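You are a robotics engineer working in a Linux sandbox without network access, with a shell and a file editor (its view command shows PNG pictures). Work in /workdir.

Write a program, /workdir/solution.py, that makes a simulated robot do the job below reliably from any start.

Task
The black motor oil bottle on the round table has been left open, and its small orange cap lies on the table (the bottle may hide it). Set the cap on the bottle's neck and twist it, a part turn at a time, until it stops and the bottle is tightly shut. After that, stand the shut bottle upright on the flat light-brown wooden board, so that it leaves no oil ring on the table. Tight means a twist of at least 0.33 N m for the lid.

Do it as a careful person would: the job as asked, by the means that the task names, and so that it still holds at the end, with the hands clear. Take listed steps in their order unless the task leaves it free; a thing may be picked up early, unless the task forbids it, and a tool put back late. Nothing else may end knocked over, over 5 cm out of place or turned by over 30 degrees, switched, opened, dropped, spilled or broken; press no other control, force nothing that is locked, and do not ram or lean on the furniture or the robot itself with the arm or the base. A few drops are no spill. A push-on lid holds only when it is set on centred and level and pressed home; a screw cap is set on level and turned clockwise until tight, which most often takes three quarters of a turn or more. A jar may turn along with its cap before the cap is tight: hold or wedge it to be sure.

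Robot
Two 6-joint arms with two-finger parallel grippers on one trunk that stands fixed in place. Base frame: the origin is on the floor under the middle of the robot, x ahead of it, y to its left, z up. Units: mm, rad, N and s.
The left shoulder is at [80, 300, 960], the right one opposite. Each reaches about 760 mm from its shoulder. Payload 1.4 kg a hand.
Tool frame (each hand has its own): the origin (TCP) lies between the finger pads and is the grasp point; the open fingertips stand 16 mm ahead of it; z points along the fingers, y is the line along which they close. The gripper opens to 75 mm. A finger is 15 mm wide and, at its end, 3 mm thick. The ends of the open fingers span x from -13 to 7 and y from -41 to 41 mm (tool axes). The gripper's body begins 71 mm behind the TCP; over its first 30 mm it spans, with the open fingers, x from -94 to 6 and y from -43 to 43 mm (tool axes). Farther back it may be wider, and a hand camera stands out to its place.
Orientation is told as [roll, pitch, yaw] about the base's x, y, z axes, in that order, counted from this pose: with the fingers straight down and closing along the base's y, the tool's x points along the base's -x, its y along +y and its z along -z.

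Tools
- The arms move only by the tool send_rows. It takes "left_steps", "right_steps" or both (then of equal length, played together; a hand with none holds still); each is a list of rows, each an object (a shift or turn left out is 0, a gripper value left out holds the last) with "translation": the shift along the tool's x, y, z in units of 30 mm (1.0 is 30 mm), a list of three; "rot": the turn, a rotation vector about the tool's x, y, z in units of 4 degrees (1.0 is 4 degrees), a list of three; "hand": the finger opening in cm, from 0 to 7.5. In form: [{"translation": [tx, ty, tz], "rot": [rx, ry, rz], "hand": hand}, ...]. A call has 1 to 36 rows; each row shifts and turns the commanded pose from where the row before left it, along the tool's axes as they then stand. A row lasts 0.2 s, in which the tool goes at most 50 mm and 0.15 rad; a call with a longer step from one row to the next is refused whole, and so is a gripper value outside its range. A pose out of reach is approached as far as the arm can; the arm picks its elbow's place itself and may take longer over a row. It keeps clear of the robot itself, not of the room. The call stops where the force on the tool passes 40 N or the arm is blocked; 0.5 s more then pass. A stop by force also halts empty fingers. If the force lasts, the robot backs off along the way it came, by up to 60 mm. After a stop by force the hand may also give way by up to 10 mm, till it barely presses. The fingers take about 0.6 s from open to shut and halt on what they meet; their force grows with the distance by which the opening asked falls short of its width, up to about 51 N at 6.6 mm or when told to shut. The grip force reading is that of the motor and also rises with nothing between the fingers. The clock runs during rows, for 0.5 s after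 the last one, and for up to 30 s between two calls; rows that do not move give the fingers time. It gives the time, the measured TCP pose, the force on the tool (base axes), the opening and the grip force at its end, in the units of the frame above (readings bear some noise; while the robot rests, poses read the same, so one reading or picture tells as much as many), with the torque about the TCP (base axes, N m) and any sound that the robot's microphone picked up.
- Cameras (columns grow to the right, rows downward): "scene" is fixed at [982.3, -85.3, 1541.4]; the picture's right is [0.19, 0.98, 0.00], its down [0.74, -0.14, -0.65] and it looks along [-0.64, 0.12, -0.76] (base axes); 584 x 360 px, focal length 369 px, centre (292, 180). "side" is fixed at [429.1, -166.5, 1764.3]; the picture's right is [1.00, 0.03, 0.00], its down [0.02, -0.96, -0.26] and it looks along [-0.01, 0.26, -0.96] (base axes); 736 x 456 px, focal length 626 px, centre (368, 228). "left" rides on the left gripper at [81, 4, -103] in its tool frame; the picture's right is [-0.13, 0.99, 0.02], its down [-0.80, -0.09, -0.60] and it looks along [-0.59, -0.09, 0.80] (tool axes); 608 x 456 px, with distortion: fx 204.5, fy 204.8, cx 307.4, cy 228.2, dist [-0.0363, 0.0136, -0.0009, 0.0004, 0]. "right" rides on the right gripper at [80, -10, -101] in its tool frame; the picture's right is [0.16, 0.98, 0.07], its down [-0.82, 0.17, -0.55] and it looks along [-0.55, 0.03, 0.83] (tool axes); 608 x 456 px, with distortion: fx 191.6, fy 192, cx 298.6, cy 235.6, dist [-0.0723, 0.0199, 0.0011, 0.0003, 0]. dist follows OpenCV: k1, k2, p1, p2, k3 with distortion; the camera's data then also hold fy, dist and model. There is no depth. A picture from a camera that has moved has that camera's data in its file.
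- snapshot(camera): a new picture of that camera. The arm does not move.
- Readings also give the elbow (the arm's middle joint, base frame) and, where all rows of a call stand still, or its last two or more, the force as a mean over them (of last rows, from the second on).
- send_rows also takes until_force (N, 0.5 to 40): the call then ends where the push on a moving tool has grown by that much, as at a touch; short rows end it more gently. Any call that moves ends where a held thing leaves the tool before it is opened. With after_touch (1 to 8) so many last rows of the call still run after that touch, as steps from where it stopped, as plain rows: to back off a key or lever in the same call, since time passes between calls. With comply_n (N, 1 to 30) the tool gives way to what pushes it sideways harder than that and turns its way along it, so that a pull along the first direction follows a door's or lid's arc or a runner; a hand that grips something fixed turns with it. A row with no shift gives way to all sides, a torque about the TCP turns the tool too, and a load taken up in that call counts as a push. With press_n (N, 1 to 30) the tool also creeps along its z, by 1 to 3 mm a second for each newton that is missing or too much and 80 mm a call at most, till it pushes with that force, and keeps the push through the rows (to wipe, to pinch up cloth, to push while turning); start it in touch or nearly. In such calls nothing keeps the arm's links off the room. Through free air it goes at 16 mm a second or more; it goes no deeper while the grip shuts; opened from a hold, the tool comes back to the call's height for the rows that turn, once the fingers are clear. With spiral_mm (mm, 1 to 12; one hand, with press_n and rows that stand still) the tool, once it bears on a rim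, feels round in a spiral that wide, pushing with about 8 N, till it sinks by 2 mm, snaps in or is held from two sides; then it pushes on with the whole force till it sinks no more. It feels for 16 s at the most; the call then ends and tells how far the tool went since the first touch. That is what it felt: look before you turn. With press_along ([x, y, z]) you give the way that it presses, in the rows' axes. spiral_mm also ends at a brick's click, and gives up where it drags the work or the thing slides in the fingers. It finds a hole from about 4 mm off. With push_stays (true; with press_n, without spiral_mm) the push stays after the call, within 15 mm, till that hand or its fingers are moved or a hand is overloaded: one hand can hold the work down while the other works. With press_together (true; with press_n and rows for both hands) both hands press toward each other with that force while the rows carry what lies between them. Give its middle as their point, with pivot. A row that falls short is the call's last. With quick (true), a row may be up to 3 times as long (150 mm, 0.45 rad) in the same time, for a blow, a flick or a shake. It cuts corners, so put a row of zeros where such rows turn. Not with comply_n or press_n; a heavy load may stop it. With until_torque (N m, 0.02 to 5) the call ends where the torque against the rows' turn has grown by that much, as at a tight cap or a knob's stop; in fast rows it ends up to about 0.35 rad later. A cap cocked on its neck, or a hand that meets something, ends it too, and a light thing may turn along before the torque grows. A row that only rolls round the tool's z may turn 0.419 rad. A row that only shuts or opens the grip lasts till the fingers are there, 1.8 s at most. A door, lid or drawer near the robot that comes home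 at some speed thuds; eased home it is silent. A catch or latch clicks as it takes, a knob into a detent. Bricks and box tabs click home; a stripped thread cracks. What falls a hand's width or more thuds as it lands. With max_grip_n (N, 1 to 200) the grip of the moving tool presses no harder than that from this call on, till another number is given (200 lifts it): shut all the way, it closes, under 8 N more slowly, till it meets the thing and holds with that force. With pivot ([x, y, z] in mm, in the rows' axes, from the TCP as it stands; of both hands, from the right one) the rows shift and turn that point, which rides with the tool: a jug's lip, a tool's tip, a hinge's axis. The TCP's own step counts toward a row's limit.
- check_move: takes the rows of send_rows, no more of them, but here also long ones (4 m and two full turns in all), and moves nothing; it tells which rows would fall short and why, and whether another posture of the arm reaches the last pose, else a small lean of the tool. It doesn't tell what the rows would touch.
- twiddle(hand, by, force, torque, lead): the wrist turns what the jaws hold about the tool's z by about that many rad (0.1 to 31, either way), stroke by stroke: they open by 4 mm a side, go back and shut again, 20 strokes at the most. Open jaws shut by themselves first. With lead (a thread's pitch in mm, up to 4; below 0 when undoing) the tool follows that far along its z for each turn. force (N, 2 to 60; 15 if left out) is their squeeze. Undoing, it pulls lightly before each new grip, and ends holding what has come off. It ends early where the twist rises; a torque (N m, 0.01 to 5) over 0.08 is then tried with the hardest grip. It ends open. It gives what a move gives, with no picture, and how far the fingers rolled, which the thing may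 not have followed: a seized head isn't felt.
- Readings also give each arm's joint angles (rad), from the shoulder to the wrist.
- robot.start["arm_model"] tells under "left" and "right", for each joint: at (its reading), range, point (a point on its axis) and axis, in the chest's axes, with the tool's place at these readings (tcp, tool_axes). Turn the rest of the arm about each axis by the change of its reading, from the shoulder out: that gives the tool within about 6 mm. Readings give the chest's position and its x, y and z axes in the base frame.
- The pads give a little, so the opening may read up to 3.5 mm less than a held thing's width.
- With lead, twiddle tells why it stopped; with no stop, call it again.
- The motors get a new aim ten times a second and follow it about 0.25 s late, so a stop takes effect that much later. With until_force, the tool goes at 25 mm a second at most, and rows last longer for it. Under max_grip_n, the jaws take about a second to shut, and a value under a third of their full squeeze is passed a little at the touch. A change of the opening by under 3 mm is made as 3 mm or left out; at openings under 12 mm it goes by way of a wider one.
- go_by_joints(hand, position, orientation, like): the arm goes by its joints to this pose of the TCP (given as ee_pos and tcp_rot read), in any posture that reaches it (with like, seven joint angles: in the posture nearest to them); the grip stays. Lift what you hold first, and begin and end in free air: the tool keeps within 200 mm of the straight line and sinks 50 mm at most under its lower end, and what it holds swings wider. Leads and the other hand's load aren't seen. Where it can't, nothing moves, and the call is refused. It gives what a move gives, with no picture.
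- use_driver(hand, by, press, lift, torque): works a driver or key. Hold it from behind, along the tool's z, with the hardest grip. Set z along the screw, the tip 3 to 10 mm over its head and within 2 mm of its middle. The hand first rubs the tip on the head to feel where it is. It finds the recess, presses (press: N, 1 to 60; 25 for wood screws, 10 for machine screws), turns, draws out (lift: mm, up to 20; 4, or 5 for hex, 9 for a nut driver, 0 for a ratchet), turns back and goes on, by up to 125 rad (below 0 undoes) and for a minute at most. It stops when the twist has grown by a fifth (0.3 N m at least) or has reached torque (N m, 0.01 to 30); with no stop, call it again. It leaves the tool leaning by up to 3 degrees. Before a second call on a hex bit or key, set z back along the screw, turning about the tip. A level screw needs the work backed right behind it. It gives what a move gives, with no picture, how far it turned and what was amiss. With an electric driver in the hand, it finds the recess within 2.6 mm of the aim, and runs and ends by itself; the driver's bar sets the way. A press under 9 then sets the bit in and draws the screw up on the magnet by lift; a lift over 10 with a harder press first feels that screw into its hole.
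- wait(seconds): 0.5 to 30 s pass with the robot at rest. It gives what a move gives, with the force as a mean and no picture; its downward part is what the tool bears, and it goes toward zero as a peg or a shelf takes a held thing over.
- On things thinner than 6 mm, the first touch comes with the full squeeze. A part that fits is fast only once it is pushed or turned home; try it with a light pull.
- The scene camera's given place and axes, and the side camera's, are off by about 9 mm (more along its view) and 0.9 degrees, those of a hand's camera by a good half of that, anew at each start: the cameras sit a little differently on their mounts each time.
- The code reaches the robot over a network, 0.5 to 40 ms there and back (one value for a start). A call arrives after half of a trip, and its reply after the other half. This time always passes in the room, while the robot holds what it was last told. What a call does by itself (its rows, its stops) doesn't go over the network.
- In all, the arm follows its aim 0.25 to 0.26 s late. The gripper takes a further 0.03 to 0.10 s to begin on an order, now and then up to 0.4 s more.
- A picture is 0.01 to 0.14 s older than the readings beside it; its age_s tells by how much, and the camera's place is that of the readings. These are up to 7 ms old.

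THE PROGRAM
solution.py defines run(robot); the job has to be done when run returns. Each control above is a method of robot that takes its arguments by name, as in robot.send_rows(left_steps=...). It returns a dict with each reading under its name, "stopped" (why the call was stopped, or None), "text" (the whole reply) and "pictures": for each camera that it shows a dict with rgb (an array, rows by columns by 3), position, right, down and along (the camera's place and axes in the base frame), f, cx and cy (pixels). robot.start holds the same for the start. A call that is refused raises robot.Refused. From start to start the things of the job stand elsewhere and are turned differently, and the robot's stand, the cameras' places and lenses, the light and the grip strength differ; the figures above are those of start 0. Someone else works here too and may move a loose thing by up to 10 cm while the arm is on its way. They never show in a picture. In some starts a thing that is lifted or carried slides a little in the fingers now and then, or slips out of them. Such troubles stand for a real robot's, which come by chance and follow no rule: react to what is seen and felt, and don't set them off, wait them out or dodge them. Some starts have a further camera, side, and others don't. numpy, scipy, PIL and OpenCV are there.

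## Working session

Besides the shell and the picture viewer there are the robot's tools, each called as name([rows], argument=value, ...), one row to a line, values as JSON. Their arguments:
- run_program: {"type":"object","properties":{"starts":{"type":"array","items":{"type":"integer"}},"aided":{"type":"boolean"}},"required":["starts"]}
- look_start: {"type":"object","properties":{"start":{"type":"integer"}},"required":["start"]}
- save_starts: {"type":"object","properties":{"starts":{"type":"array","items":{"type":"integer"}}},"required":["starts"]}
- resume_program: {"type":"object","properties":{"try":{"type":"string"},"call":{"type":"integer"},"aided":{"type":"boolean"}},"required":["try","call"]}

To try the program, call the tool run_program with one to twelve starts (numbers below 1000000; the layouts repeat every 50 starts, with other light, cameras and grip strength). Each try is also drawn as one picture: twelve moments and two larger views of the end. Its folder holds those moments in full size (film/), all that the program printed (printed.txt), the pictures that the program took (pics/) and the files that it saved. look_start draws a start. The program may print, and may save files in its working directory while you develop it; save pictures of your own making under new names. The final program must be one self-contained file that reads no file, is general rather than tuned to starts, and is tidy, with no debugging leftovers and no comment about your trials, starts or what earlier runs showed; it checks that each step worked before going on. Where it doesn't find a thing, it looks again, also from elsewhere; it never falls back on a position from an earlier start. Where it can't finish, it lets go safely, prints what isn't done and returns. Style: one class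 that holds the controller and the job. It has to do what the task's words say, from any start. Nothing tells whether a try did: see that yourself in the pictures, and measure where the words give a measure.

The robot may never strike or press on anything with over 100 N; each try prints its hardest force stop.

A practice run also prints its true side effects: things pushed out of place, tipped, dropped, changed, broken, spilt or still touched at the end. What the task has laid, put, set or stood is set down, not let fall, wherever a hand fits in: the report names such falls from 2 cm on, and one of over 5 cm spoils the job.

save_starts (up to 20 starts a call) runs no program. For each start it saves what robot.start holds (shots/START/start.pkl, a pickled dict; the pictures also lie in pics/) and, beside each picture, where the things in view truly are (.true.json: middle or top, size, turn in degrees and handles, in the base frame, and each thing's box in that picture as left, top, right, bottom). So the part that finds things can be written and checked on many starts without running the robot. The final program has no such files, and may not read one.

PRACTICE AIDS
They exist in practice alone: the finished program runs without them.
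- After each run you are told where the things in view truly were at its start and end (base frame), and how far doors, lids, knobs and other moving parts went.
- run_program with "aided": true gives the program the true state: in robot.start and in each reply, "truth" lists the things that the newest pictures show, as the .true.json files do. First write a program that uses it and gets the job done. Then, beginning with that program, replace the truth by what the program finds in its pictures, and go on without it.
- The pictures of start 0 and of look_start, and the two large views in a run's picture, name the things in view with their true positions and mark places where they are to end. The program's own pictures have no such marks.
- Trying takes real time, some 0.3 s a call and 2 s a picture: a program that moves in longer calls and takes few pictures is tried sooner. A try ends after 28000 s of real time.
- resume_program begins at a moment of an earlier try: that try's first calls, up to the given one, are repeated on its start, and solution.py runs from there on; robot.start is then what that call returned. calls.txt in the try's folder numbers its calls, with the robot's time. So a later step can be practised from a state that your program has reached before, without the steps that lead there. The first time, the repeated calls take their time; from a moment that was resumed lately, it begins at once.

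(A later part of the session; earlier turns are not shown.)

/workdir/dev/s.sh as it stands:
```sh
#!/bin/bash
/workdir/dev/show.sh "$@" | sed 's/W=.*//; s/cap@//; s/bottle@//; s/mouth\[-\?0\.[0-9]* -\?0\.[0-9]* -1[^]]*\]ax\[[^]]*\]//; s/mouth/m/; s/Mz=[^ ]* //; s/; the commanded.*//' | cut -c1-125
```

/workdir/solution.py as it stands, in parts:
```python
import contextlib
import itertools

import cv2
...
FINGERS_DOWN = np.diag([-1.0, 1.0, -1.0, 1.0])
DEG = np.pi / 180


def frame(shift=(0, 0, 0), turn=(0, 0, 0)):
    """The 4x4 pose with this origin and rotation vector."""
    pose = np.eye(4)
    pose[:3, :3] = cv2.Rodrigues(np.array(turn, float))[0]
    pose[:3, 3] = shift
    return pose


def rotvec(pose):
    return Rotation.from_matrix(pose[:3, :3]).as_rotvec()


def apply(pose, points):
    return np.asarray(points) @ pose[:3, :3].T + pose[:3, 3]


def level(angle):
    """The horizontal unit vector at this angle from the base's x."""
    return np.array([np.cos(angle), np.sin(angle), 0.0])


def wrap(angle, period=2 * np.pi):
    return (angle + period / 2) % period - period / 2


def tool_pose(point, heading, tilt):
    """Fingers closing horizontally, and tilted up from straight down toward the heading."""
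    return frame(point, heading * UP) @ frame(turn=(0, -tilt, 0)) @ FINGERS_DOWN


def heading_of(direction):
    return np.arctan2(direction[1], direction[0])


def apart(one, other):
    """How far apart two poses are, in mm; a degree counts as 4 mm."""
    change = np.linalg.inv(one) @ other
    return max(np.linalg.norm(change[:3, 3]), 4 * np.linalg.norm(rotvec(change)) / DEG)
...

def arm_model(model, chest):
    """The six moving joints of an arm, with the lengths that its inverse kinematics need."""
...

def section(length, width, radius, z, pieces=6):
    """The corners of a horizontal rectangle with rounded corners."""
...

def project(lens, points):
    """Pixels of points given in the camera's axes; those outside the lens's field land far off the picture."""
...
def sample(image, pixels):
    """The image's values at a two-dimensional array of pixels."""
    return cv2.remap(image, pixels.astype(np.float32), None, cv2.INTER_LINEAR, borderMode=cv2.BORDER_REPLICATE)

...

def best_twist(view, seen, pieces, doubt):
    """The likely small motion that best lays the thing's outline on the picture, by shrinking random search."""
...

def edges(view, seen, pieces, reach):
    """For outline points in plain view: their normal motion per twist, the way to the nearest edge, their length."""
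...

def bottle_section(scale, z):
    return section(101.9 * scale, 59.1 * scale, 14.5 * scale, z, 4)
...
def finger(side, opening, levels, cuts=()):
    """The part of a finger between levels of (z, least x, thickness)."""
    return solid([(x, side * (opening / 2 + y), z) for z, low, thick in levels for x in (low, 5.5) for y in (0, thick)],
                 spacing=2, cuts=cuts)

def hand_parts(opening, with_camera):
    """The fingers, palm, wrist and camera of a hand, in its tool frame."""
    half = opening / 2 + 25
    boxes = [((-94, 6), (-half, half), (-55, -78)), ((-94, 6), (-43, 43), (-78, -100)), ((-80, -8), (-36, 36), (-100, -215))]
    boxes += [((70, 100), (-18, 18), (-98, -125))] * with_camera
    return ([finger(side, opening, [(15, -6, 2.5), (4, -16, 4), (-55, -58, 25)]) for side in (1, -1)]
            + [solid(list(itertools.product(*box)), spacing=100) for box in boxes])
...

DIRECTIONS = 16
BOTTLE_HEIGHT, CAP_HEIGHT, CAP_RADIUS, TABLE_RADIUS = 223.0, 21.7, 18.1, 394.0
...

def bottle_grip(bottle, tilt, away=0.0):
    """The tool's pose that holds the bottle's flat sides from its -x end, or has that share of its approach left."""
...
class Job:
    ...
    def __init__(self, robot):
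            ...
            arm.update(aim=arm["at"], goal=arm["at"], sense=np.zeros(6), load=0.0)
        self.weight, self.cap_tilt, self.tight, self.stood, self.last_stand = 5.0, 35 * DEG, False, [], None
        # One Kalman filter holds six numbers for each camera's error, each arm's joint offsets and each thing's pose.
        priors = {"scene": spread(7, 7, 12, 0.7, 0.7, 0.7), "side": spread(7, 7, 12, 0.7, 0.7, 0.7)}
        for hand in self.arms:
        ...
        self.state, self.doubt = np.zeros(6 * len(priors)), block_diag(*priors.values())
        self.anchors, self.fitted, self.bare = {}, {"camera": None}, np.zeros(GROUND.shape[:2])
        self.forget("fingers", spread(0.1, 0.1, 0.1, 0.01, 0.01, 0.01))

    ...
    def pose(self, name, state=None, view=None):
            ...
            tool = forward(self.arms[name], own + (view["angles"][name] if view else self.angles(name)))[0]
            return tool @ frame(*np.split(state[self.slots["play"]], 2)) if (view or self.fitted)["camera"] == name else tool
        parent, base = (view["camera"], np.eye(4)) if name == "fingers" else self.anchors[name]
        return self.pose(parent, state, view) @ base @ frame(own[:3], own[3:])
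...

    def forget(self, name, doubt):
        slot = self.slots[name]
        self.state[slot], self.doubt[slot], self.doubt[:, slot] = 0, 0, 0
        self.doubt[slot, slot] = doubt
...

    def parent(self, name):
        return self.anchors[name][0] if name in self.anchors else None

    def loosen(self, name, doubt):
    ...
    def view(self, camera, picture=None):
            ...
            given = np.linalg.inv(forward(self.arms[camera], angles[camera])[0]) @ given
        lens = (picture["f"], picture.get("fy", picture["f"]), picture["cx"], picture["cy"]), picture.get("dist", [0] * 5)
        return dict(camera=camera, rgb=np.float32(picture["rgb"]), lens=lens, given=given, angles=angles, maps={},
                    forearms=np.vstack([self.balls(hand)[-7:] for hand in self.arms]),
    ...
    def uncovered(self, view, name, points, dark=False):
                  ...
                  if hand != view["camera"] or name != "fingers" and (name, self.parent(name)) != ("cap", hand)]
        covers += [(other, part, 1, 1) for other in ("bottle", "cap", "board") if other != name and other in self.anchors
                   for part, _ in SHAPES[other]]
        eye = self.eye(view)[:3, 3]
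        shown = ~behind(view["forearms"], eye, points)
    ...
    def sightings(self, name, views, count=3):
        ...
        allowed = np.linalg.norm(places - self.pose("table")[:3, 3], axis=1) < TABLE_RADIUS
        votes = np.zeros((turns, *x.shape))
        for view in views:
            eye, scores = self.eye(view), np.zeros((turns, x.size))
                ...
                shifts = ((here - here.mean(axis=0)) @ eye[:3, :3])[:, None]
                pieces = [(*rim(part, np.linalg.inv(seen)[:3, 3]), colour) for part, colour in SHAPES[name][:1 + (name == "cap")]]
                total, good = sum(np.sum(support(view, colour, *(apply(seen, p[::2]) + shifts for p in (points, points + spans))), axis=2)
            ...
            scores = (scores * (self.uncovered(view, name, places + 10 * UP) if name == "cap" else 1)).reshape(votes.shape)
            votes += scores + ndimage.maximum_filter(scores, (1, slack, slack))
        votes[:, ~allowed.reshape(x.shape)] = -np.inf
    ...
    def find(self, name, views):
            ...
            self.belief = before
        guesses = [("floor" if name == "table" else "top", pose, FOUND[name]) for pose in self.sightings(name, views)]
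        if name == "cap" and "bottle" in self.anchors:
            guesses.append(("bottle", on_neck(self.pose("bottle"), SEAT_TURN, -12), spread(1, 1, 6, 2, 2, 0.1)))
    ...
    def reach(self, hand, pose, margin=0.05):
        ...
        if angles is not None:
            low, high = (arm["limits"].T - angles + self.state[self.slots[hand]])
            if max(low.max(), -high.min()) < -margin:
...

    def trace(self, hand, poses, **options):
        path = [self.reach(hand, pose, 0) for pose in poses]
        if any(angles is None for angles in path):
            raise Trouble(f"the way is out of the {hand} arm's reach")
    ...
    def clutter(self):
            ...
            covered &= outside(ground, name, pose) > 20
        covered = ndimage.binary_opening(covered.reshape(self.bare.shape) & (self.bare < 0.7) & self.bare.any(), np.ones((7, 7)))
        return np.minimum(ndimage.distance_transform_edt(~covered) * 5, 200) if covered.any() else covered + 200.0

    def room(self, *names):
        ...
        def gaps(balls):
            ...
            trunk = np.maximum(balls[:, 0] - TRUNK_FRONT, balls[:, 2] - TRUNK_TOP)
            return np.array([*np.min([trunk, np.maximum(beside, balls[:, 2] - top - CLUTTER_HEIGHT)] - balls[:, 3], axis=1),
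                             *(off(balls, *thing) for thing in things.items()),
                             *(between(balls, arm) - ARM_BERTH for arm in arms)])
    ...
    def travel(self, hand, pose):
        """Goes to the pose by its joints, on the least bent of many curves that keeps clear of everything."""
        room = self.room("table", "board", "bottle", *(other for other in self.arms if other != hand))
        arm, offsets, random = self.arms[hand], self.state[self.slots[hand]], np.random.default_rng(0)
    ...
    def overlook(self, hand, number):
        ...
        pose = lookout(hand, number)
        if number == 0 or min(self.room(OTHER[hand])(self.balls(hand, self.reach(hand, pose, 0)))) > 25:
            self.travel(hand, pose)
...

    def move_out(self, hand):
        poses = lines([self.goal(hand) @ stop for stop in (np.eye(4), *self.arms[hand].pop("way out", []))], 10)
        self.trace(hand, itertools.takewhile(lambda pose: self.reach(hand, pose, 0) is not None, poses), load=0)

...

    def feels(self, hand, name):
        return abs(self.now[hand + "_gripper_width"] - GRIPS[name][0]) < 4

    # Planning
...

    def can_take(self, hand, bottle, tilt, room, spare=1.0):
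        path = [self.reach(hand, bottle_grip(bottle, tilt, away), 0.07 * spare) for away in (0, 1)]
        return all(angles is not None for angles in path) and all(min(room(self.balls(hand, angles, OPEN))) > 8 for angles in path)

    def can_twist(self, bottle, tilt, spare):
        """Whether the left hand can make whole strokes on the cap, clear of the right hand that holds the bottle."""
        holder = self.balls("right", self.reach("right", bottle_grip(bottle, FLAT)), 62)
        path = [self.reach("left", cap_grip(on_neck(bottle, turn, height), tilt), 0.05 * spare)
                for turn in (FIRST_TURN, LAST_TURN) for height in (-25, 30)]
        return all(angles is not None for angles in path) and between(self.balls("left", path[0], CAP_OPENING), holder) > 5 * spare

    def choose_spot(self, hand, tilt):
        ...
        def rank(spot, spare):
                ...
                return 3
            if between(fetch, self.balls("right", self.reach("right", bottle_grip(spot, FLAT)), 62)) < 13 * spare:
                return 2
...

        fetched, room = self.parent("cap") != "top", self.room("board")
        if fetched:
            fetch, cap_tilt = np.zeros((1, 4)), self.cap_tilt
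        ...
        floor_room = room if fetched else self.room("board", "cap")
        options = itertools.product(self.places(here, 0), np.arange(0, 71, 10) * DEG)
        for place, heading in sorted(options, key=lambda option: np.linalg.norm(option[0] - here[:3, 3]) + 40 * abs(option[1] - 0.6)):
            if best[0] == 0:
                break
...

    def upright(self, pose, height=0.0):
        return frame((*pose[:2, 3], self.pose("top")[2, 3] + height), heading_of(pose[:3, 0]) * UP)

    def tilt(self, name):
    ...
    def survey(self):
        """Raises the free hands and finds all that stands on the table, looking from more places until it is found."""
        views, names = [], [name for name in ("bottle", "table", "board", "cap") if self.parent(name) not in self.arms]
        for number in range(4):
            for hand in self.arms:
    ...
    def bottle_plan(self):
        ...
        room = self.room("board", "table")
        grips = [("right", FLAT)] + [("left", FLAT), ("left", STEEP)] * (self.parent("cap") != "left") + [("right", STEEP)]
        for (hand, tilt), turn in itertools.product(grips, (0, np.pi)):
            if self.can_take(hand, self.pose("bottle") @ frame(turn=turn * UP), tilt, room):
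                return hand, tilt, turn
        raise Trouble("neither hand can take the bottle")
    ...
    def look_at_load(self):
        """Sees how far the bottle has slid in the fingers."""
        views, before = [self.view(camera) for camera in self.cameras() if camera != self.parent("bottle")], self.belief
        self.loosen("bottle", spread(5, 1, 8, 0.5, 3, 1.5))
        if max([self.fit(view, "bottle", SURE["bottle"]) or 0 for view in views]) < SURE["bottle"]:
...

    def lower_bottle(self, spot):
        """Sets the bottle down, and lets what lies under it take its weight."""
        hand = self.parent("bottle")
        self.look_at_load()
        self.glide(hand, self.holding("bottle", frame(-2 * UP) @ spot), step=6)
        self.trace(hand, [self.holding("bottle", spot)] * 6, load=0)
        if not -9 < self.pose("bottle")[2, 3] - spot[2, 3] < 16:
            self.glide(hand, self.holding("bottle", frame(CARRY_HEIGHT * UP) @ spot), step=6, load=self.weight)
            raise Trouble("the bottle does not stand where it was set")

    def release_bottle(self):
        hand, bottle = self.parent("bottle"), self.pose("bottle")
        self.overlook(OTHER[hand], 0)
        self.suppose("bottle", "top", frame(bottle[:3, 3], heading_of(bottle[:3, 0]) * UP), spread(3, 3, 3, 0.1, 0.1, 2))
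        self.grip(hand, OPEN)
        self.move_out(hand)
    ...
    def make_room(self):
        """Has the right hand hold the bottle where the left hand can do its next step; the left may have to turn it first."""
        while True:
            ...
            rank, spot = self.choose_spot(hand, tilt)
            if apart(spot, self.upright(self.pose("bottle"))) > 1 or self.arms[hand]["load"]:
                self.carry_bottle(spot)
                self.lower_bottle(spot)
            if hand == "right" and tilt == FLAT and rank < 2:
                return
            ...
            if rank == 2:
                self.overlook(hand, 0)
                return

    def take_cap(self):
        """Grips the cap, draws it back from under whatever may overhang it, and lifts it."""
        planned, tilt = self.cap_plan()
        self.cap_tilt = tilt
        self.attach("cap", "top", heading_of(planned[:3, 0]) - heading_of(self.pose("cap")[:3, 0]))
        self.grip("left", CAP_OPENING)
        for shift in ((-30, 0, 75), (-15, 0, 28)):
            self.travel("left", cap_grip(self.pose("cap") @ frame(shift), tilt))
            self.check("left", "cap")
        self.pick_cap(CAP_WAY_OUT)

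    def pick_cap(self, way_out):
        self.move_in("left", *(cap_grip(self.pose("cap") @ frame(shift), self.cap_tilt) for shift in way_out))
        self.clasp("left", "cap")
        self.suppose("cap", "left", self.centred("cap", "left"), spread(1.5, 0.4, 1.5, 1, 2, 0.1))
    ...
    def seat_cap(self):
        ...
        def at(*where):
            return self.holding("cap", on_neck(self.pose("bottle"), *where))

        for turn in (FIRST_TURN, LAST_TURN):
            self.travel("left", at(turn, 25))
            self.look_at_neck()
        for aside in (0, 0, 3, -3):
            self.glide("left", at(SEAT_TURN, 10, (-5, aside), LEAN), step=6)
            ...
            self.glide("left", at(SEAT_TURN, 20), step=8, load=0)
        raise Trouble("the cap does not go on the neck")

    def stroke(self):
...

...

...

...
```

run_program(starts=[101,106,107,108,110,111,115], aided=true)

```text
start 101: the program ran to its end; ended at 386 s after 175 calls; force stops 0; side effects: none; picture: runs/027_start101/film.png
truly, at the start (base frame, mm): motor oil bottle middle [492.0, 33.0, 836.0], turned -160.0 degrees; teak step middle [611.0, -46.0, 737.0], turned 46.0 degrees; lid middle [625.0, 140.0, 735.0], turned -95.0 degrees; rag bundle middle [702.0, 356.0, 807.0]; rag box middle [714.0, 309.0, 784.0], turned -84.0 degrees; trash bag roll middle [724.0, 265.0, 796.0], turned -84.0 degrees; red caulk gun rod middle [755.0, 79.0, 754.0], slid to -0.0 (shut 0.0, open 160.0)
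truly, at the end (base frame, mm): motor oil bottle middle [607.0, -47.0, 861.0], turned -134.0 degrees; teak step middle [611.0, -46.0, 737.0], turned 46.0 degrees; lid middle [607.0, -47.0, 965.0], turned -18.0 degrees; rag bundle middle [702.0, 356.0, 807.0]
truly, parts that move: red caulk gun rod slides from 0 (shut) to 160 (open) mm: -0 at the start, -0 to -0 on the way, -0 at the end; red caulk gun trigger turns from 0 (shut) to 24 (open) degrees: -0 at the start, -0 to -0 on the way, -0 at the end

start 106: the program ran to its end; ended at 396 s after 187 calls; force stops 0; side effects: none; picture: runs/027_start106/film.png
truly, at the start (base frame, mm): motor oil bottle middle [502.0, 73.0, 847.0], turned -108.0 degrees; teak step middle [612.0, -6.0, 748.0], turned 49.0 degrees; lid middle [598.0, 179.0, 746.0], turned 3.0 degrees; rag bundle middle [678.0, 400.0, 818.0]; rag box middle [696.0, 354.0, 799.0], turned -81.0 degrees; trash bag roll middle [709.0, 307.0, 812.0], turned -81.0 degrees; red caulk gun rod middle [748.0, 127.0, 765.0], slid to -0.0 (shut 0.0, open 160.0)
truly, at the end (base frame, mm): motor oil bottle middle [610.0, -9.0, 872.0], turned -131.0 degrees; teak step middle [612.0, -6.0, 748.0], turned 49.0 degrees; lid middle [610.0, -9.0, 976.0], turned 81.0 degrees; rag bundle middle [678.0, 400.0, 818.0]; rag box middle [696.0, 354.0, 799.0], turned -81.0 degrees; trash bag roll middle [709.0, 307.0, 812.0], turned -81.0 degrees
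truly, parts that move: red caulk gun rod slides from 0 (shut) to 160 (open) mm: -0 at the start, -0 to -0 on the way, -0 at the end; red caulk gun trigger turns from 0 (shut) to 24 (open) degrees: -0 at the start, -0 to -0 on the way, -0 at the end

start 107: the program ran to its end; ended at 359 s after 170 calls; force stops 0; side effects: none; picture: runs/027_start107/film.png
truly, at the start (base frame, mm): motor oil bottle middle [425.0, 56.0, 843.0], turned -152.0 degrees; teak step middle [548.0, -81.0, 744.0], turned 40.0 degrees; rag bundle middle [682.0, 309.0, 815.0]; rag box middle [689.0, 261.0, 791.0], turned -90.0 degrees; lid middle [573.0, 80.0, 743.0], turned -86.0 degrees; trash bag roll middle [694.0, 215.0, 803.0], turned -90.0 degrees; service leaflet middle [741.0, -226.0, 732.0], its own corners [[675.0, -124.0, 732.0], [622.0, -253.0, 732.0], [807.0, -329.0, 732.0], [860.0, -199.0, 732.0]], 100% lying open; chuck key middle [716.0, -120.0, 740.0], turned 150.0 degrees; red caulk gun trigger middle [737.0, -85.0, 762.0], turned to -0.0 degrees (shut 0.0, open 24.0); red caulk gun rod middle [704.0, 28.0, 762.0], slid to -0.0 (shut 0.0, open 160.0)
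truly, at the end (base frame, mm): motor oil bottle middle [550.0, -82.0, 868.0], turned -139.0 degrees; teak step middle [548.0, -81.0, 744.0], turned 40.0 degrees; lid middle [550.0, -82.0, 972.0], turned -9.0 degrees; rag bundle middle [682.0, 309.0, 815.0]
truly, parts that move: red caulk gun trigger turns from 0 (shut) to 24 (open) degrees: -0 at the start, -0 to -0 on the way, -0 at the end; red caulk gun rod slides from 0 (shut) to 160 (open) mm: -0 at the start, -0 to 0.4 on the way, 0.4 at the end

start 108: the program ran to its end; ended at 384 s after 174 calls; force stops 0; side effects: none; picture: runs/027_start108/film.png
truly, at the start (base frame, mm): motor oil bottle middle [455.0, 107.0, 843.0], turned -3.0 degrees; teak step middle [539.0, -147.0, 744.0], turned -138.0 degrees; rag bundle middle [652.0, 306.0, 815.0]; rag box middle [664.0, 259.0, 790.0], turned -83.0 degrees; trash bag roll middle [674.0, 216.0, 802.0], turned -83.0 degrees; lid middle [577.0, 80.0, 743.0], turned -57.0 degrees; chuck key middle [736.0, -116.0, 740.0], turned 157.0 degrees; service leaflet middle [773.0, -218.0, 732.0], its own corners [[695.0, -125.0, 732.0], [658.0, -260.0, 732.0], [851.0, -312.0, 732.0], [888.0, -177.0, 732.0]], 100% lying open; red caulk gun rod middle [705.0, 31.0, 762.0], slid to -0.0 (shut 0.0, open 160.0); red caulk gun trigger middle [751.0, -77.0, 762.0], turned to -0.0 degrees (shut 0.0, open 24.0)
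truly, at the end (base frame, mm): motor oil bottle middle [543.0, -149.0, 868.0], turned 41.0 degrees; teak step middle [539.0, -147.0, 744.0], turned -138.0 degrees; lid middle [543.0, -149.0, 972.0], turned 26.0 degrees; rag bundle middle [652.0, 306.0, 815.0]; rag box middle [664.0, 259.0, 790.0], turned -83.0 degrees; trash bag roll middle [674.0, 216.0, 802.0], turned -83.0 degrees
truly, parts that move: red caulk gun rod slides from 0 (shut) to 160 (open) mm: -0 at the start, -0 to -0 on the way, 0 at the end; red caulk gun trigger turns from 0 (shut) to 24 (open) degrees: -0 at the start, -0 to -0 on the way, -0 at the end

start 110: the program ran to its end; ended at 383 s after 171 calls; force stops 0; side effects: table oil/cap on the floor; picture: runs/027_start110/film.png
truly, at the start (base frame, mm): motor oil bottle middle [531.0, 71.0, 849.0], turned -96.0 degrees; teak step middle [614.0, -27.0, 750.0], turned 51.0 degrees; rag bundle middle [672.0, 381.0, 821.0]; lid middle [615.0, 145.0, 748.0], turned -57.0 degrees; rag box middle [691.0, 336.0, 801.0], turned -80.0 degrees; trash bag roll middle [704.0, 288.0, 815.0], turned -79.0 degrees; red caulk gun rod middle [748.0, 110.0, 767.0], slid to -0.0 (shut 0.0, open 160.0)
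truly, at the end (base frame, mm): motor oil bottle middle [513.0, 39.0, 849.0], turned -150.0 degrees; teak step middle [614.0, -27.0, 750.0], turned 51.0 degrees; rag bundle middle [672.0, 381.0, 821.0]; rag box middle [691.0, 336.0, 801.0], turned -80.0 degrees; trash bag roll middle [704.0, 288.0, 815.0], turned -79.0 degrees
truly, parts that move: red caulk gun rod slides from 0 (shut) to 160 (open) mm: -0 at the start, -0 to 0.1 on the way, 0.1 at the end; red caulk gun trigger turns from 0 (shut) to 24 (open) degrees: -0 at the start, -0 to -0 on the way, -0 at the end

start 111: the program ran to its end; ended at 122 s after 58 calls; force stops 0; side effects: none; picture: runs/027_start111/film.png
truly, at the start (base frame, mm): motor oil bottle middle [483.0, 179.0, 844.0], turned -146.0 degrees; teak step middle [599.0, 16.0, 745.0], turned 49.0 degrees; lid middle [583.0, 190.0, 744.0], turned -70.0 degrees; rag bundle middle [669.0, 423.0, 816.0]; trash bag roll middle [696.0, 331.0, 806.0], turned -81.0 degrees; rag box middle [684.0, 377.0, 793.0], turned -81.0 degrees; red caulk gun rod middle [736.0, 149.0, 763.0], slid to -0.0 (shut 0.0, open 160.0)
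truly, at the end (base frame, mm): motor oil bottle middle [479.0, 79.0, 844.0], turned -153.0 degrees; teak step middle [599.0, 16.0, 745.0], turned 49.0 degrees; lid middle [494.0, 307.0, 744.0], turned -57.0 degrees; rag bundle middle [669.0, 423.0, 816.0]; trash bag roll middle [696.0, 331.0, 806.0], turned -81.0 degrees; rag box middle [684.0, 377.0, 793.0], turned -81.0 degrees
truly, parts that move: red caulk gun rod slides from 0 (shut) to 160 (open) mm: -0 at the start, -0 to -0 on the way, -0 at the end; red caulk gun trigger turns from 0 (shut) to 24 (open) degrees: -0 at the start, -0 to -0 on the way, -0 at the end

start 115: the program ran to its end; ended at 89 s after 53 calls; force stops 0; side effects: table oil is still touched; picture: runs/027_start115/film.png
truly, at the start (base frame, mm): motor oil bottle middle [426.0, 72.0, 838.0], turned 45.0 degrees; teak step middle [542.0, -36.0, 739.0], turned 45.0 degrees; lid middle [539.0, 149.0, 737.0], turned -92.0 degrees; rag bundle middle [636.0, 365.0, 809.0]; rag box middle [651.0, 318.0, 790.0], turned -85.0 degrees; trash bag roll middle [660.0, 269.0, 804.0], turned -85.0 degrees; red caulk gun rod middle [687.0, 87.0, 756.0], slid to -0.0 (shut 0.0, open 160.0); service leaflet middle [748.0, -162.0, 727.0], its own corners [[672.0, -67.0, 727.0], [632.0, -201.0, 727.0], [823.0, -258.0, 727.0], [864.0, -124.0, 726.0]], 100% lying open; chuck key middle [713.0, -59.0, 734.0], turned 155.0 degrees
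truly, at the end (base frame, mm): motor oil bottle middle [425.0, 74.0, 863.0], turned 46.0 degrees; teak step middle [542.0, -36.0, 739.0], turned 45.0 degrees; lid middle [539.0, 149.0, 737.0], turned -92.0 degrees; red caulk gun rod middle [687.0, 87.0, 756.0], slid to -0.0 (shut 0.0, open 160.0); trash bag roll middle [660.0, 269.0, 804.0], turned -85.0 degrees; red caulk gun trigger middle [731.0, -22.0, 756.0], turned to -0.0 degrees (shut 0.0, open 24.0); chuck key middle [713.0, -59.0, 734.0], turned 155.0 degrees; rag box middle [651.0, 318.0, 790.0], turned -85.0 degrees; rag bundle middle [636.0, 365.0, 809.0]; red caulk gun middle [810.0, -41.0, 756.0], turned -33.0 degrees; service leaflet middle [748.0, -162.0, 727.0], its own corners [[672.0, -67.0, 727.0], [632.0, -201.0, 727.0], [823.0, -258.0, 727.0], [864.0, -124.0, 726.0]], 100% lying open
truly, parts that move: red caulk gun rod slides from 0 (shut) to 160 (open) mm: -0 at the start, -0 to -0 on the way, -0 at the end; red caulk gun trigger turns from 0 (shut) to 24 (open) degrees: -0 at the start, -0 to -0 on the way, -0 at the end
```

```bash
cd /workdir/dev; ./sum.sh 027 | sed 's/; the commanded.*//; s/^END \([0-9.]*\).*/\1/'
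```

```text
== 027_start101 strokes 10 stops 2 seat 14 W=5.6
INJECT after survey
Trouble: the bottle has moved.
INJECT stroke
Trouble: injected.
The bottle is tightly shut and stands on the board.
385.5
== 027_start106 strokes 10 stops 2 seat 14 W=5.0
INJECT take_cap
Trouble: the cap has moved.
INJECT board_spot
Trouble: the board has moved.
The bottle is tightly shut and stands on the board.
396.0
== 027_start107 strokes 10 stops 2 seat 14 W=5.7
INJECT after take_cap
Trouble: the cap has slipped out.
The bottle is tightly shut and stands on the board.
359.1
== 027_start108 strokes 11 stops 2 seat 27 W=5.5
INJECT look_at_neck
Trouble: injected.
The bottle is tightly shut and stands on the board.
384.3
== 027_start110 strokes 1 stops 0 seat 45 W=5.9
INJECT after look_at_neck
Trouble: the cap has slipped out.
Trouble: the cap is nowhere in sight.
Trouble: the cap is nowhere in sight.
Trouble: the cap is nowhere in sight.
Trouble: the cap is nowhere in sight.
Trouble: the cap is nowhere in sight.
Trouble: the cap is nowhere in sight.
Trouble: the cap is nowhere in sight.
Trouble: the cap is nowhere in sight.
Trouble: the cap is nowhere in sight.
Not done: set the cap on the neck, twist it tight, stand the bottle on the board
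382.5
== 027_start111 strokes 2 stops 0 seat 10 W=5.5
INJECT seat_cap
Trouble: injected.
INJECT seat_cap
Trouble: injected.
Not done: set the cap on the neck, twist it tight, stand the bottle on the board
122.2
== 027_start115 strokes 0 stops 0 seat 0 W=4.7
INJECT lower_bottle
Trouble: injected.
INJECT lower_bottle
Trouble: injected.
INJECT lower_bottle
Trouble: injected.
Not done: set the cap on the neck, twist it tight, stand the bottle on the board
89.0
```

```bash
cd /workdir/dev; python3 - <<'E'
import pickle,glob,collections,re
import numpy as np
for d in sorted(glob.glob('/workdir/runs/02[3-7]_*')):
    t=open(d+'/out.txt').read()
    h=[l[:140] for l in t.split('\n') if 'heard' in l]
    if h: print(d[-12:],h)
L=pickle.load(open('/workdir/runs/026_start35/log.pkl','rb'))
for i,(n,k,r) in enumerate(L):
    if 'until_torque' in k: print(i,r['left_moment'],r['right_moment'],r['left_grasp_force'],(r['stopped'] or '')[:20], L[i+1][0],L[i+1][2]['left_moment'],L[i+1][2]['right_moment'])
print(L[i-1][2]['text'][:1500])
E
ls -la /workdir/runs/026_start35; cat /workdir/runs/026_start35/printed.txt; du -sh /workdir/runs; df -h /workdir | tail -1
```

```text
027_start110 ['   !168 heard: thud, thud, thud, thud']
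56 [-0.1, -0.1, 0.13] [0.08, -0.24, -0.03] 21.6  send_rows [-0.06, 0.16, -0.07] [0.14, -0.28, -0.03]
64 [0.01, -0.06, 0.1] [0.04, -0.16, -0.04] 21.9  send_rows [0.12, 0.06, -0.01] [0.07, -0.13, 0.07]
72 [0.01, 0.01, 0.16] [0.09, -0.22, 0.02] 22.2  send_rows [0.0, 0.05, -0.07] [0.2, -0.22, 0.04]
80 [-0.01, 0.19, 0.04] [0.13, -0.37, -0.04] 22.2  send_rows [0.18, 0.23, -0.05] [0.05, -0.22, -0.01]
88 [-0.14, 0.0, 0.1] [0.27, -0.3, 0.04] 22.3  send_rows [0.34, 0.13, 0.0] [-0.07, -0.24, 0.04]
96 [0.1, 0.12, 0.11] [0.07, -0.3, -0.06] 22.5  send_rows [0.24, 0.23, -0.01] [0.06, -0.2, 0.0]
104 [-0.08, -0.02, -0.15] [0.14, -0.02, 0.13] 22.5 stopped in row 7 (le wait [-0.03, 0.09, -0.13] [0.11, -0.09, 0.09]
115 [-0.08, -0.03, -0.16] [0.18, 0.07, 0.18] 21.9 stopped in row 3 (le wait [-0.09, 0.0, -0.08] [0.03, -0.1, 0.09]
t: 329.0
left_ee_pos: [336.4, 374.9, 1026.5]
left_tcp_rot: [0.044, -0.502, -0.478]
left_ft_force: [3.7, 0.5, 2.6]
left_moment: [0.07, 0.04, 0.1]
left_gripper_width: 53.5
left_grasp_force: 0.1
left_joint angles: [-0.354, -0.169, 0.0, 1.815, 1.11, 1.237, -0.756]
left_elbow: [36.9, 291.0, 1220.1]
right_ee_pos: [409.5, -208.4, 1024.1]
right_tcp_rot: [-0.007, -0.337, 0.726]
right_ft_force: [-3.8, -0.7, -2.5]
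right_moment: [0.05, -0.06, 0.0]
right_gripper_width: 74.9
right_grasp_force: 0.1
right_joint angles: [0.243, 0.225, 0.0, 1.389, 1.222, 1.424, -0.459]
right_elbow: [136.9, -281.1, 1216.9]
left joints allow a turn about the tool's z of: [1.222, -2.967]
chest position: [-0.1, 0.1, 959.8]
chest axes: [[1.0, 0.0, 0.0], [0.0, 1.0, 0.0], [0.0, 0.0, 1.0]]
total 40196
drwxr-xr-x  4 agent agent     4096 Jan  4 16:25 .
drwxr-xr-x 88 agent agent     4096 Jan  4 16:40 ..
-rw-r--r--  1 agent agent     3208 Jan  1  1970 calls.txt
drwxr-xr-x  2 agent agent     4096 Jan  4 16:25 film
-rw-r--r--  1 agent agent  1524208 Jan  1  1970 film.png
-rw-r--r--  1 agent agent 39522518 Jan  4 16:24 log.pkl
-rw-r--r--  1 agent agent    14410 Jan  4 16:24 out.txt
drwxr-xr-x  2 agent agent     4096 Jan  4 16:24 pics
-rw-r--r--  1 agent agent        0 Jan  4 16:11 printed.txt
-rw-r--r--  1 agent agent    68743 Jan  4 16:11 solution.py
4.3G	/workdir/runs
/dev/vda        252G  6.2G   76G   8% /
```

```bash
cd /workdir; cp -r src dev/src_before_tidy; cd dev; python3 - <<'E'
from ed import sub
sub('a',
'import contextlib\nimport itertools\n',
'''"""Shuts the oil bottle with its cap and stands it on the wooden board.

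The things are found by laying their outlines on the pictures, which also calibrates the cameras and the arms.
The right hand holds the bottle on the table while the left hand sets the cap on and twists it tight.
After any trouble the hands draw back, the table is surveyed anew, and the job goes on from what is seen.
Units are mm, rad and N; a pose is a 4x4 matrix, and a thing's origin is the middle of its foot.
"""
import contextlib
import itertools
''',
'''DEG = np.pi / 180

''','''DEG = np.pi / 180
OTHER = {"left": "right", "right": "left"}

# The things
BOTTLE_HEIGHT, CAP_HEIGHT, CAP_RADIUS, TABLE_RADIUS = 223.0, 21.7, 18.1, 394.0
BOARD_LENGTH, BOARD_WIDTH, BOARD_HEIGHT = 220.0, 120.0, 25.0
CLUTTER_HEIGHT = 170  # taken for whatever else lies on the table
GROUND = np.moveaxis(np.mgrid[320:850:5, -300:480:5, 0:1], 0, -1)[:, :, 0]  # a grid over the arms' working area

# The robot
TRUNK_FRONT, TRUNK_TOP = 170, 855
ARM_BERTH = 45  # kept between travelling arms
STIFFNESS = np.array([80, 80, 80, 10, 10, 10]) * 1e3  # of each joint, in N mm / rad
FRICTION = np.array([5, 9, 7, 6, 6, 4]) * 1e-3  # by which a moving joint trails its aim
BACKLASH = np.array([2, 0, 0, 0, 0, 0]) * 1e-3  # by which it trails its reading
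LOOKOUTS = {  # x, y, and heading and tilt in degrees
    "left": [(330, 380, -25, 28), (440, 180, -20, 22), (520, 220, -60, 30), (470, 40, 0, 30)],
    "right": [(350, -290, 25, 25), (420, -200, 40, 22), (500, -160, 80, 30), (380, -200, 20, 30)],
}
LOOKOUT_HEIGHT = 1025

# The job
OPEN, CAP_OPENING = 75, 54
GRIPS = {"bottle": (62, 200), "cap": (35, 26)}  # the opening that is read on each, and the hardest squeeze
FLAT, STEEP = 80 * DEG, 65 * DEG  # tilts of a hand on the bottle; only the flat one leaves the neck free
CARRY_HEIGHT = 25
CAP_WAY_OUT = [(0, 0, 0), (-32, 0, 3), (-32, 0, 70)]  # back from under whatever may overhang the cap, then up
FIRST_TURN, SEAT_TURN, LAST_TURN = -55 * DEG, -80 * DEG, -100 * DEG  # the left hand's headings from the bottle's x
LEAN = (0, -6 * DEG)  # of the cap, while its edge is hooked over the neck
SEATED = -18  # the height of a seated cap's foot over the bottle's mouth
TIGHT = 0.33  # N m
FIRM = TIGHT + 0.17  # with a margin for the joints' friction
ATTEMPTS = 10
DIRECTIONS = 16  # in which outlines are sought

Trouble = RuntimeError


# Poses
''',
'''def arm_model(''','''# Kinematics

def arm_model(''',
'''def section(''','''# Solids

def section(''',
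'''def project(lens''','''# Pictures

def project(lens''',
'''    return cv2.remap(image, pixels''','''    return cv2.remap(image, pixels''')
sub('b',
('def best_twist(','def edges('),
'''def agreement(view, stretches):
    """The mean support of each of several placings of an outline, given as (colour, points, ends) for each part."""
    total, good = sum(np.sum(support(view, *stretch), axis=2) for stretch in stretches)
    return good / (total + 1)


def best_twist(view, seen, pieces, doubt):
    """The likely small motion that best lays the thing's outline on the picture, by shrinking random search."""
    def placed(points):
        return apply(seen, moved(points[::1 + len(points) // 30], tries @ root.T))

    root, best, random = np.linalg.cholesky(doubt), np.zeros((1, 6)), np.random.default_rng(0)
    for scale, count, keep in ((1.4, 1500, 80), (0.6, 1000, 50), (0.35, 600, 25), (0.2, 400, 10), (0.08, 200, 1)):
        tries = np.vstack([best, random.normal(random.choice(best, count), scale)])
        scores = agreement(view, [(colour, placed(points), placed(points + spans)) for points, spans, colour in pieces])
        best = tries[np.argsort(0.003 * np.sum(tries ** 2, axis=1) - scores)[:keep]]
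    return root @ best[0]


''',
'def bottle_section(scale, z):','# Models of the things and the hands\n\ndef bottle_section(scale, z):',
('    return solid([(x, side * (opening','def hand_parts'),
'''    corners = [(x, side * (opening / 2 + y), z) for z, low, thick in levels for x in (low, 5.5) for y in (0, thick)]
    return solid(corners, spacing=2, cuts=cuts)


SHAPES = {  # each thing's convex parts, with their colours
    "table": [(solid(circle(TABLE_RADIUS, 0, 24), circle(TABLE_RADIUS, -17.5, 24), spacing=12), "orange")],
    "bottle": [(solid(*map(bottle_section, (0.926, 1, 1, 0.314), (0, 4.6, 145.5, 195)), spacing=5), "black"),
               (solid(*map(bottle_section, (0.287, 0.287), (202, BOTTLE_HEIGHT)), spacing=2, cuts=[202]), "black"),
               (solid(circle(17.9, 199.5), circle(17.9, 200.7), spacing=2), "orange")],
    "cap": [(solid(circle(CAP_RADIUS, 0), circle(CAP_RADIUS, 20), spacing=2, cuts=[20]), "orange"),
            (solid(circle(17.2, CAP_HEIGHT - 0.1), circle(17.2, CAP_HEIGHT), spacing=2), "glossy")],
    "board": [(block(BOARD_LENGTH, BOARD_WIDTH, BOARD_HEIGHT), "tan")],
    "fingers": [(finger(side, OPEN, levels, cuts=(-10, -42)), "grey") for side in (1, -1) for levels in
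                ([(14.3, -5.6, 2.5), (4, -15.7, 4.4), (-10, -25.4, 6.9)], [(-10, -25.4, 6.3), (-42, -46.3, 19.7)])],
}
TRUST = {"table": 10, "bottle": 150, "cap": 100, "board": 40, "fingers": 60}  # outline pixels that count at most
SEARCH = {"table": (10, 1, 5), "bottle": (8, 12, 5), "cap": (3, 1, 3), "board": (8, 18, 3)}  # step, turns, slack
SURE = {"table": 0.5, "bottle": 0.6, "cap": 0.7, "board": 0.6}  # the share of an outline that has to fit
FOUND = {  # the doubt in a first guess
    "table": spread(20, 20, 12, 0.05, 0.05, 0.05), "bottle": spread(12, 12, 0.3, 0.1, 0.1, 10),
    "cap": spread(4, 4, 0.3, 0.1, 0.1, 0.1), "board": spread(8, 8, 0.3, 0.1, 0.1, 5),
}
SLID = {"bottle": spread(5, 3, 4, 1, 3, 1), "cap": spread(4, 0.5, 5, 1, 10, 0.1)}  # how far each may slide in a grip


''',
'''    boxes = [((-94, 6), (-half, half), (-55, -78)), ((-94, 6), (-43, 43), (-78, -100)), ((-80, -8), (-36, 36), (-100, -215))]
''','''    boxes = [((-94, 6), (-half, half), (-55, -78)), ((-94, 6), (-43, 43), (-78, -100)),
             ((-80, -8), (-36, 36), (-100, -215))]
''',
('DIRECTIONS = 16','def bottle_grip'),
'''# Poses of the job

def lookout(hand, number):
    """A pose above everything on the table, from which the hand's camera overlooks it."""
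    x, y, heading, tilt = LOOKOUTS[hand][number]
    return tool_pose((x, y, LOOKOUT_HEIGHT), heading * DEG, tilt * DEG)


''')
sub('c',
('        self.weight, self.cap_tilt, self.tight','        # One Kalman'),
'''        self.weight, self.cap_tilt, self.tight, self.last_stand = 5.0, 35 * DEG, False, None
        self.bare, self.stood = np.zeros(GROUND.shape[:2]), []
''',
'''        self.anchors, self.fitted, self.bare = {}, {"camera": None}, np.zeros(GROUND.shape[:2])
''','''        self.anchors, self.fitted = {}, {"camera": None}
''',
'''        # One Kalman filter holds six numbers for each camera's error, each arm's joint offsets and each thing's pose.
''','''        # One Kalman filter holds six numbers for each camera's error, each arm's joint offsets and each thing's pose,
        # and six for the play that is peculiar to the picture being fitted.
''',
'''            return tool @ frame(*np.split(state[self.slots["play"]], 2)) if (view or self.fitted)["camera"] == name else tool
''','''            play = state[self.slots["play"]] * ((view or self.fitted)["camera"] == name)
            return tool @ frame(play[:3], play[3:])
''',
'''    def forget(self, name, doubt):
''','''    def forget(self, name, doubt):
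        """Starts this part of the filter afresh."""
''',
'''    def parent(self, name):
''','''    def parent(self, name):
        """What the thing goes with: the table's top, a hand or the bottle. None while it has not been found."""
''',
'''        lens = (picture["f"], picture.get("fy", picture["f"]), picture["cx"], picture["cy"]), picture.get("dist", [0] * 5)
''','''        lens = ((picture["f"], picture.get("fy", picture["f"]), picture["cx"], picture["cy"]),
                picture.get("dist", [0] * 5))
''',
'''        covers += [(other, part, 1, 1) for other in ("bottle", "cap", "board") if other != name and other in self.anchors
                   for part, _ in SHAPES[other]]
''','''        covers += [(other, part, 1, 1) for other in ("bottle", "cap", "board")
                   if other != name and other in self.anchors for part, _ in SHAPES[other]]
''',
('                pieces = [(*rim(part, np.linalg.inv(seen)','            votes += scores'),
'''                stretches = [(colour, apply(seen, points[::2]) + shifts, apply(seen, (points + spans)[::2]) + shifts)
                             for part, colour in parts for points, spans in [rim(part, np.linalg.inv(seen)[:3, 3])]]
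                scores[turn, tiles == tile] = agreement(view, stretches)
            if name == "cap":
                scores *= self.uncovered(view, name, places + 10 * UP)
            scores = scores.reshape(votes.shape)
''',
'''        votes = np.zeros((turns, *x.shape))
''','''        votes, parts = np.zeros((turns, *x.shape)), SHAPES[name][:2 if name == "cap" else 1]
''',
'''        guesses = [("floor" if name == "table" else "top", pose, FOUND[name]) for pose in self.sightings(name, views)]
''','''        guesses = [("floor" if name == "table" else "top", pose, FOUND[name]) for pose in self.sightings(name, views)]
''')
sub('d',
'''        covered = ndimage.binary_opening(covered.reshape(self.bare.shape) & (self.bare < 0.7) & self.bare.any(), np.ones((7, 7)))
''','''        covered = covered.reshape(self.bare.shape) & (self.bare < 0.7) & self.bare.any()
        covered = ndimage.binary_opening(covered, np.ones((7, 7)))
''',
'''            return np.array([*np.min([trunk, np.maximum(beside, balls[:, 2] - top - CLUTTER_HEIGHT)] - balls[:, 3], axis=1),
''','''            unknown = np.maximum(beside, balls[:, 2] - top - CLUTTER_HEIGHT)
            return np.array([*np.min([trunk, unknown] - balls[:, 3], axis=1),
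''',
'''low, high = (arm["limits"].T - angles + self.state[self.slots[hand]])''','''low, high = arm["limits"].T - angles + self.state[self.slots[hand]]''',
'''*(other for other in self.arms if other != hand))''','''OTHER[hand])''',
'''    def trace(self, hand, poses, **options):
''','''    def trace(self, hand, poses, **options):
        """Goes through these poses, one to a row."""
''',
'''    def move_out(self, hand):
''','''    def move_out(self, hand):
        """Leaves a grip by the noted way, as far as the arm reaches."""
''',
'''    def feels(self, hand, name):
''','''    def feels(self, hand, name):
        """Whether the fingers stand as far apart as the thing is wide."""
''')
sub('e',
'''        return all(angles is not None for angles in path) and all(min(room(self.balls(hand, angles, OPEN))) > 8 for angles in path)
''','''        return all(angles is not None and min(room(self.balls(hand, angles, OPEN))) > 8 for angles in path)
''',
'''    def can_take(self, hand, bottle, tilt, room, spare=1.0):
''','''    def can_take(self, hand, bottle, tilt, room, spare=1.0):
        """Whether the hand reaches a bottle at this pose, and has room to come and go."""
''',
'''        return all(angles is not None for angles in path) and between(self.balls("left", path[0], CAP_OPENING), holder) > 5 * spare
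''','''        return (all(angles is not None for angles in path)
                and between(self.balls("left", path[0], CAP_OPENING), self.holder(bottle)) > 5 * spare)
''',
'''        holder = self.balls("right", self.reach("right", bottle_grip(bottle, FLAT)), 62)
''','',
'''    def can_twist(''','''    def holder(self, bottle):
        """The right arm's balls while it holds a bottle at this pose."""
        return self.balls("right", self.reach("right", bottle_grip(bottle, FLAT)), GRIPS["bottle"][0])

    def can_twist(''',
'''between(fetch, self.balls("right", self.reach("right", bottle_grip(spot, FLAT)), 62))''','''between(fetch, self.holder(spot))''',
'''        fetched, room = self.parent("cap") != "top", self.room("board")
''','''        def effort(option):
            return np.linalg.norm(option[0] - here[:3, 3]) + 40 * abs(option[1] - 0.6)

        fetched, room = self.parent("cap") != "top", self.room("board")
''',
('        options = itertools.product(self.places','            if best[0] == 0'),
'''        for place, heading in sorted(itertools.product(self.places(here, 0), np.arange(0, 71, 10) * DEG), key=effort):
''',
'''    def upright(self, pose, height=0.0):
''','''    def upright(self, pose, height=0.0):
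        """The pose made level, at this height over the table."""
''',
'''        views, names = [], [name for name in ("bottle", "table", "board", "cap") if self.parent(name) not in self.arms]
''','''        views, names = [], [name for name in ("bottle", "table", "board", "cap") if self.parent(name) not in self.arms]
''',
'''        grips = [("right", FLAT)] + [("left", FLAT), ("left", STEEP)] * (self.parent("cap") != "left") + [("right", STEEP)]
        for (hand, tilt), turn in itertools.product(grips, (0, np.pi)):
            if self.can_take(hand, self.pose("bottle") @ frame(turn=turn * UP), tilt, room):
''','''        grips = [("right", FLAT), ("left", FLAT), ("left", STEEP), ("right", STEEP)]
        for (hand, tilt), turn in itertools.product(grips, (0, np.pi)):
            bottle = self.pose("bottle") @ frame(turn=turn * UP)
            if hand != self.parent("cap") and self.can_take(hand, bottle, tilt, room):
''',
'''        views, before = [self.view(camera) for camera in self.cameras() if camera != self.parent("bottle")], self.belief
''','''        views = [self.view(camera) for camera in self.cameras() if camera != self.parent("bottle")]
        before = self.belief
''',
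('    def lower_bottle(self','    def release_bottle'),
'''    def lower_bottle(self, spot):
        """Lowers the bottle, and lets what lies under it take its weight."""
        self.look_at_load()
        self.glide(self.parent("bottle"), self.holding("bottle", frame(-2 * UP) @ spot), step=6)
        self.trace(self.parent("bottle"), [self.holding("bottle", spot)] * 6, load=0)

    def set_bottle(self, spot):
        """Sets the bottle down, and lifts it again if it has come to rest at a wrong height."""
        self.lower_bottle(spot)
        if not -9 < self.pose("bottle")[2, 3] - spot[2, 3] < 16:
            lifted = self.holding("bottle", frame(CARRY_HEIGHT * UP) @ spot)
            self.glide(self.parent("bottle"), lifted, step=6, load=self.weight)
            raise Trouble("the bottle does not stand where it was set")

''',
'''    def release_bottle(self):
''','''    def release_bottle(self):
        """Lets go of the standing bottle, draws back and looks whether it has stayed."""
''',
('        """Has the right hand hold the bottle where','            if apart(spot'),
'''        """Has the right hand hold the bottle where the left can do its next step; the left may have to turn it."""
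        for _ in range(4):
            if self.parent("bottle") == "top":
                self.take_bottle()
            hand, tilt = self.parent("bottle"), FLAT if self.tilt("bottle") > (FLAT + STEEP) / 2 else STEEP
            rank, spot = self.choose_spot(hand, tilt)
''',
'''                self.lower_bottle(spot)
            if hand ==''','''                self.set_bottle(spot)
            if hand ==''',
'''                self.overlook(hand, 0)
                return
''','''                self.overlook(hand, 0)
                return
        raise Trouble("the bottle does not get to where the right hand can hold it")
''',
'''        """Grips the cap, draws it back from under whatever may overhang it, and lifts it."""
        planned, tilt = self.cap_plan()
        self.cap_tilt = tilt
''','''        """Fetches the cap from the table, looking twice on the way in."""
        planned, self.cap_tilt = self.cap_plan()
''',
'''cap_grip(self.pose("cap") @ frame(shift), tilt))''','''cap_grip(self.pose("cap") @ frame(shift), self.cap_tilt))''',
'''    def pick_cap(self, way_out):
''','''    def pick_cap(self, way_out):
        """Grips the cap and takes it through these shifts."""
''',
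('        for aside in (0, 0, 3, -3):','        raise Trouble("the cap does not go on'),
'''        for back, aside in ((4, 0), (7, 0), (5, 3), (5, -3)):
            self.glide("left", at(SEAT_TURN, 10, (-back - 1, aside), LEAN), step=6)
            self.look_at_neck()
            self.arms["left"]["way out"] = [np.linalg.inv(at(SEAT_TURN, 0)) @ at(SEAT_TURN, 35)]
            self.glide("left", at(SEAT_TURN, -2, (-back, aside - 2), LEAN), step=3, load=-1.0)
            on_rim = self.cap_on_mouth()[2, 3]
            for push, sweep in ((2, 7), (6, -10), (7, 11), (8, -13), (9, 14), (10, -16)):
                self.glide("left", at(SEAT_TURN, -2, (push, aside + sweep), LEAN), step=4)
                if self.cap_on_mouth()[2, 3] < on_rim - 1.8:
                    break
            middle = self.cap_on_mouth()[:2, 3]
            self.glide("left", at(SEAT_TURN, -6, middle), step=3, load=-1.5)
            if self.cap_on_mouth()[2, 3] < on_rim - 1.8:
                self.trace("left", [at(SEAT_TURN, -6 - 10 * share, middle, wobble(share))
                                    for share in np.linspace(0, 1, 18)], load=-2.5)
                self.look_at_neck(["cap"])
                if self.cap_on_mouth()[2, 3] < max(on_rim - 10, -13):
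                    self.stroke()
                    return
            self.glide("left", at(SEAT_TURN, 20), step=8, load=0)
''',
'''            return self.holding("cap", on_neck(self.pose("bottle"), *where))

''','''            return self.holding("cap", on_neck(self.pose("bottle"), *where))

        def wobble(share):
            return 3 * DEG * np.sin(np.pi * share) * level(4 * np.pi * share)[:2]

''',
'''        self.suppose("cap", "bottle", on_neck(self.pose("bottle"), SEAT_TURN, SEATED), spread(0.3, 0.3, 2, 0.5, 0.5, 0.1))
''','''        seat = on_neck(self.pose("bottle"), SEAT_TURN, SEATED)
        self.suppose("cap", "bottle", seat, spread(0.3, 0.3, 2, 0.5, 0.5, 0.1))
''',
'''            self.move_in("left", *(cap_grip(on_neck(self.pose("bottle"), FIRST_TURN, SEATED + up), self.cap_tilt) for up in (0, 35)))
''','''            caps = [on_neck(self.pose("bottle"), FIRST_TURN, SEATED + up) for up in (0, 35)]
            self.move_in("left", *(cap_grip(cap, self.cap_tilt) for cap in caps))
''',
'''                self.tight = True
                return self.move_out("left")
''','''                self.tight = True
                self.move_out("left")
                return
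''',
'''                self.grip("left", CAP_OPENING)
                return self.move_out("left")
''','''                self.grip("left", CAP_OPENING)
                self.move_out("left")
                return
''',
('        hand, room, tilt, here = self.parent("bottle"), self.room("board")','            if self.board_margin(spot) > 5'),
'''        def effort(spot):
            off_centre = np.linalg.norm((spot - board)[:2, 3])
            return apart(spot, self.pose("bottle")) / 20 + off_centre / 10 - self.board_margin(spot)

        hand, room, tilt, board = self.parent("bottle"), self.room("board"), self.tilt("bottle"), self.pose("board")
        spots = [board @ frame((along, 0, BOARD_HEIGHT), turn * DEG * UP)
                 for along in (0, -20, 20, -40, 40) for turn in range(0, 360, 10)]
        for spot in sorted(spots, key=effort):
''',
'        self.lower_bottle(self.board_spot())','        self.set_bottle(self.board_spot())',
'''    def on_board(self):
''','''    def on_board(self):
        """Whether the bottle stands free, with its whole foot on the board."""
''',
'''    def work(self):
''','''    def work(self):
        """Does the whole job, going on from a new survey after each trouble."""
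''',
'''                    return print("The bottle is tightly shut and stands on the board.")
''','''                    print("The bottle is tightly shut and stands on the board.")
                    return
''')
E
echo > scen.py; ./build.sh final; awk 'length>120{print FILENAME": "FNR": "length}' ../solution.py; python3 -m pyflakes ../solution.py 2>&1 | head; python3 -m pycodestyle --max-line-length=120 ../solution.py 2>&1 | head; wc ../solution.py; sed -n 50,66p ../solution.py; cat t_plan.py | head -60
```

```text
../solution.py: 1063: 121
python3.13: No module named pyflakes
python3.13: No module named pycodestyle
 1326  8390 68521 ../solution.py
SEATED = -18  # the height of a seated cap's foot over the bottle's mouth
TIGHT = 0.33  # N m
FIRM = TIGHT + 0.17  # with a margin for the joints' friction
ATTEMPTS = 10
DIRECTIONS = 16  # in which outlines are sought

Trouble = RuntimeError


# Poses

def frame(shift=(0, 0, 0), turn=(0, 0, 0)):
    """The 4x4 pose with this origin and rotation vector."""
    pose = np.eye(4)
    pose[:3, :3] = cv2.Rodrigues(np.array(turn, float))[0]
    pose[:3, 3] = shift
    return pose
from lib import *
def one(s):
    st=shot(s); th=truth(s); O=true_poses(th); J=Job(Stub(st)); t=time.time()
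    for n in('table','bottle','board','cap'): J.suppose(n,'floor' if n=='table' else 'top',O[n],FOUND[n])
    g=apply(np.linalg.inv(O['box']),GROUND); sz=th['rag box']['size']; J.bare=1.0*((abs(g[...,0])>sz[0]/2)|(abs(g[...,1])>sz[1]/2))
    try:
        h,tl,tu=J.bottle_plan(); J.attach('bottle','top',np.zeros((6,6)),tu); b=J.pose('bottle'); f=lambda p:f"{p[:2,3].astype(int)}{heading_of(p[:3,0])/DEG:.0f}"
        r,spot=J.choose_spot(h,tl)
    except Trouble as e: return f'{s} {e}'
    return f"{s} {h[0]}{tl/DEG:.0f} {f(spot)} r{r}"
from multiprocessing import Pool
print(' | '.join(Pool(2).map(one,range(40))))
```

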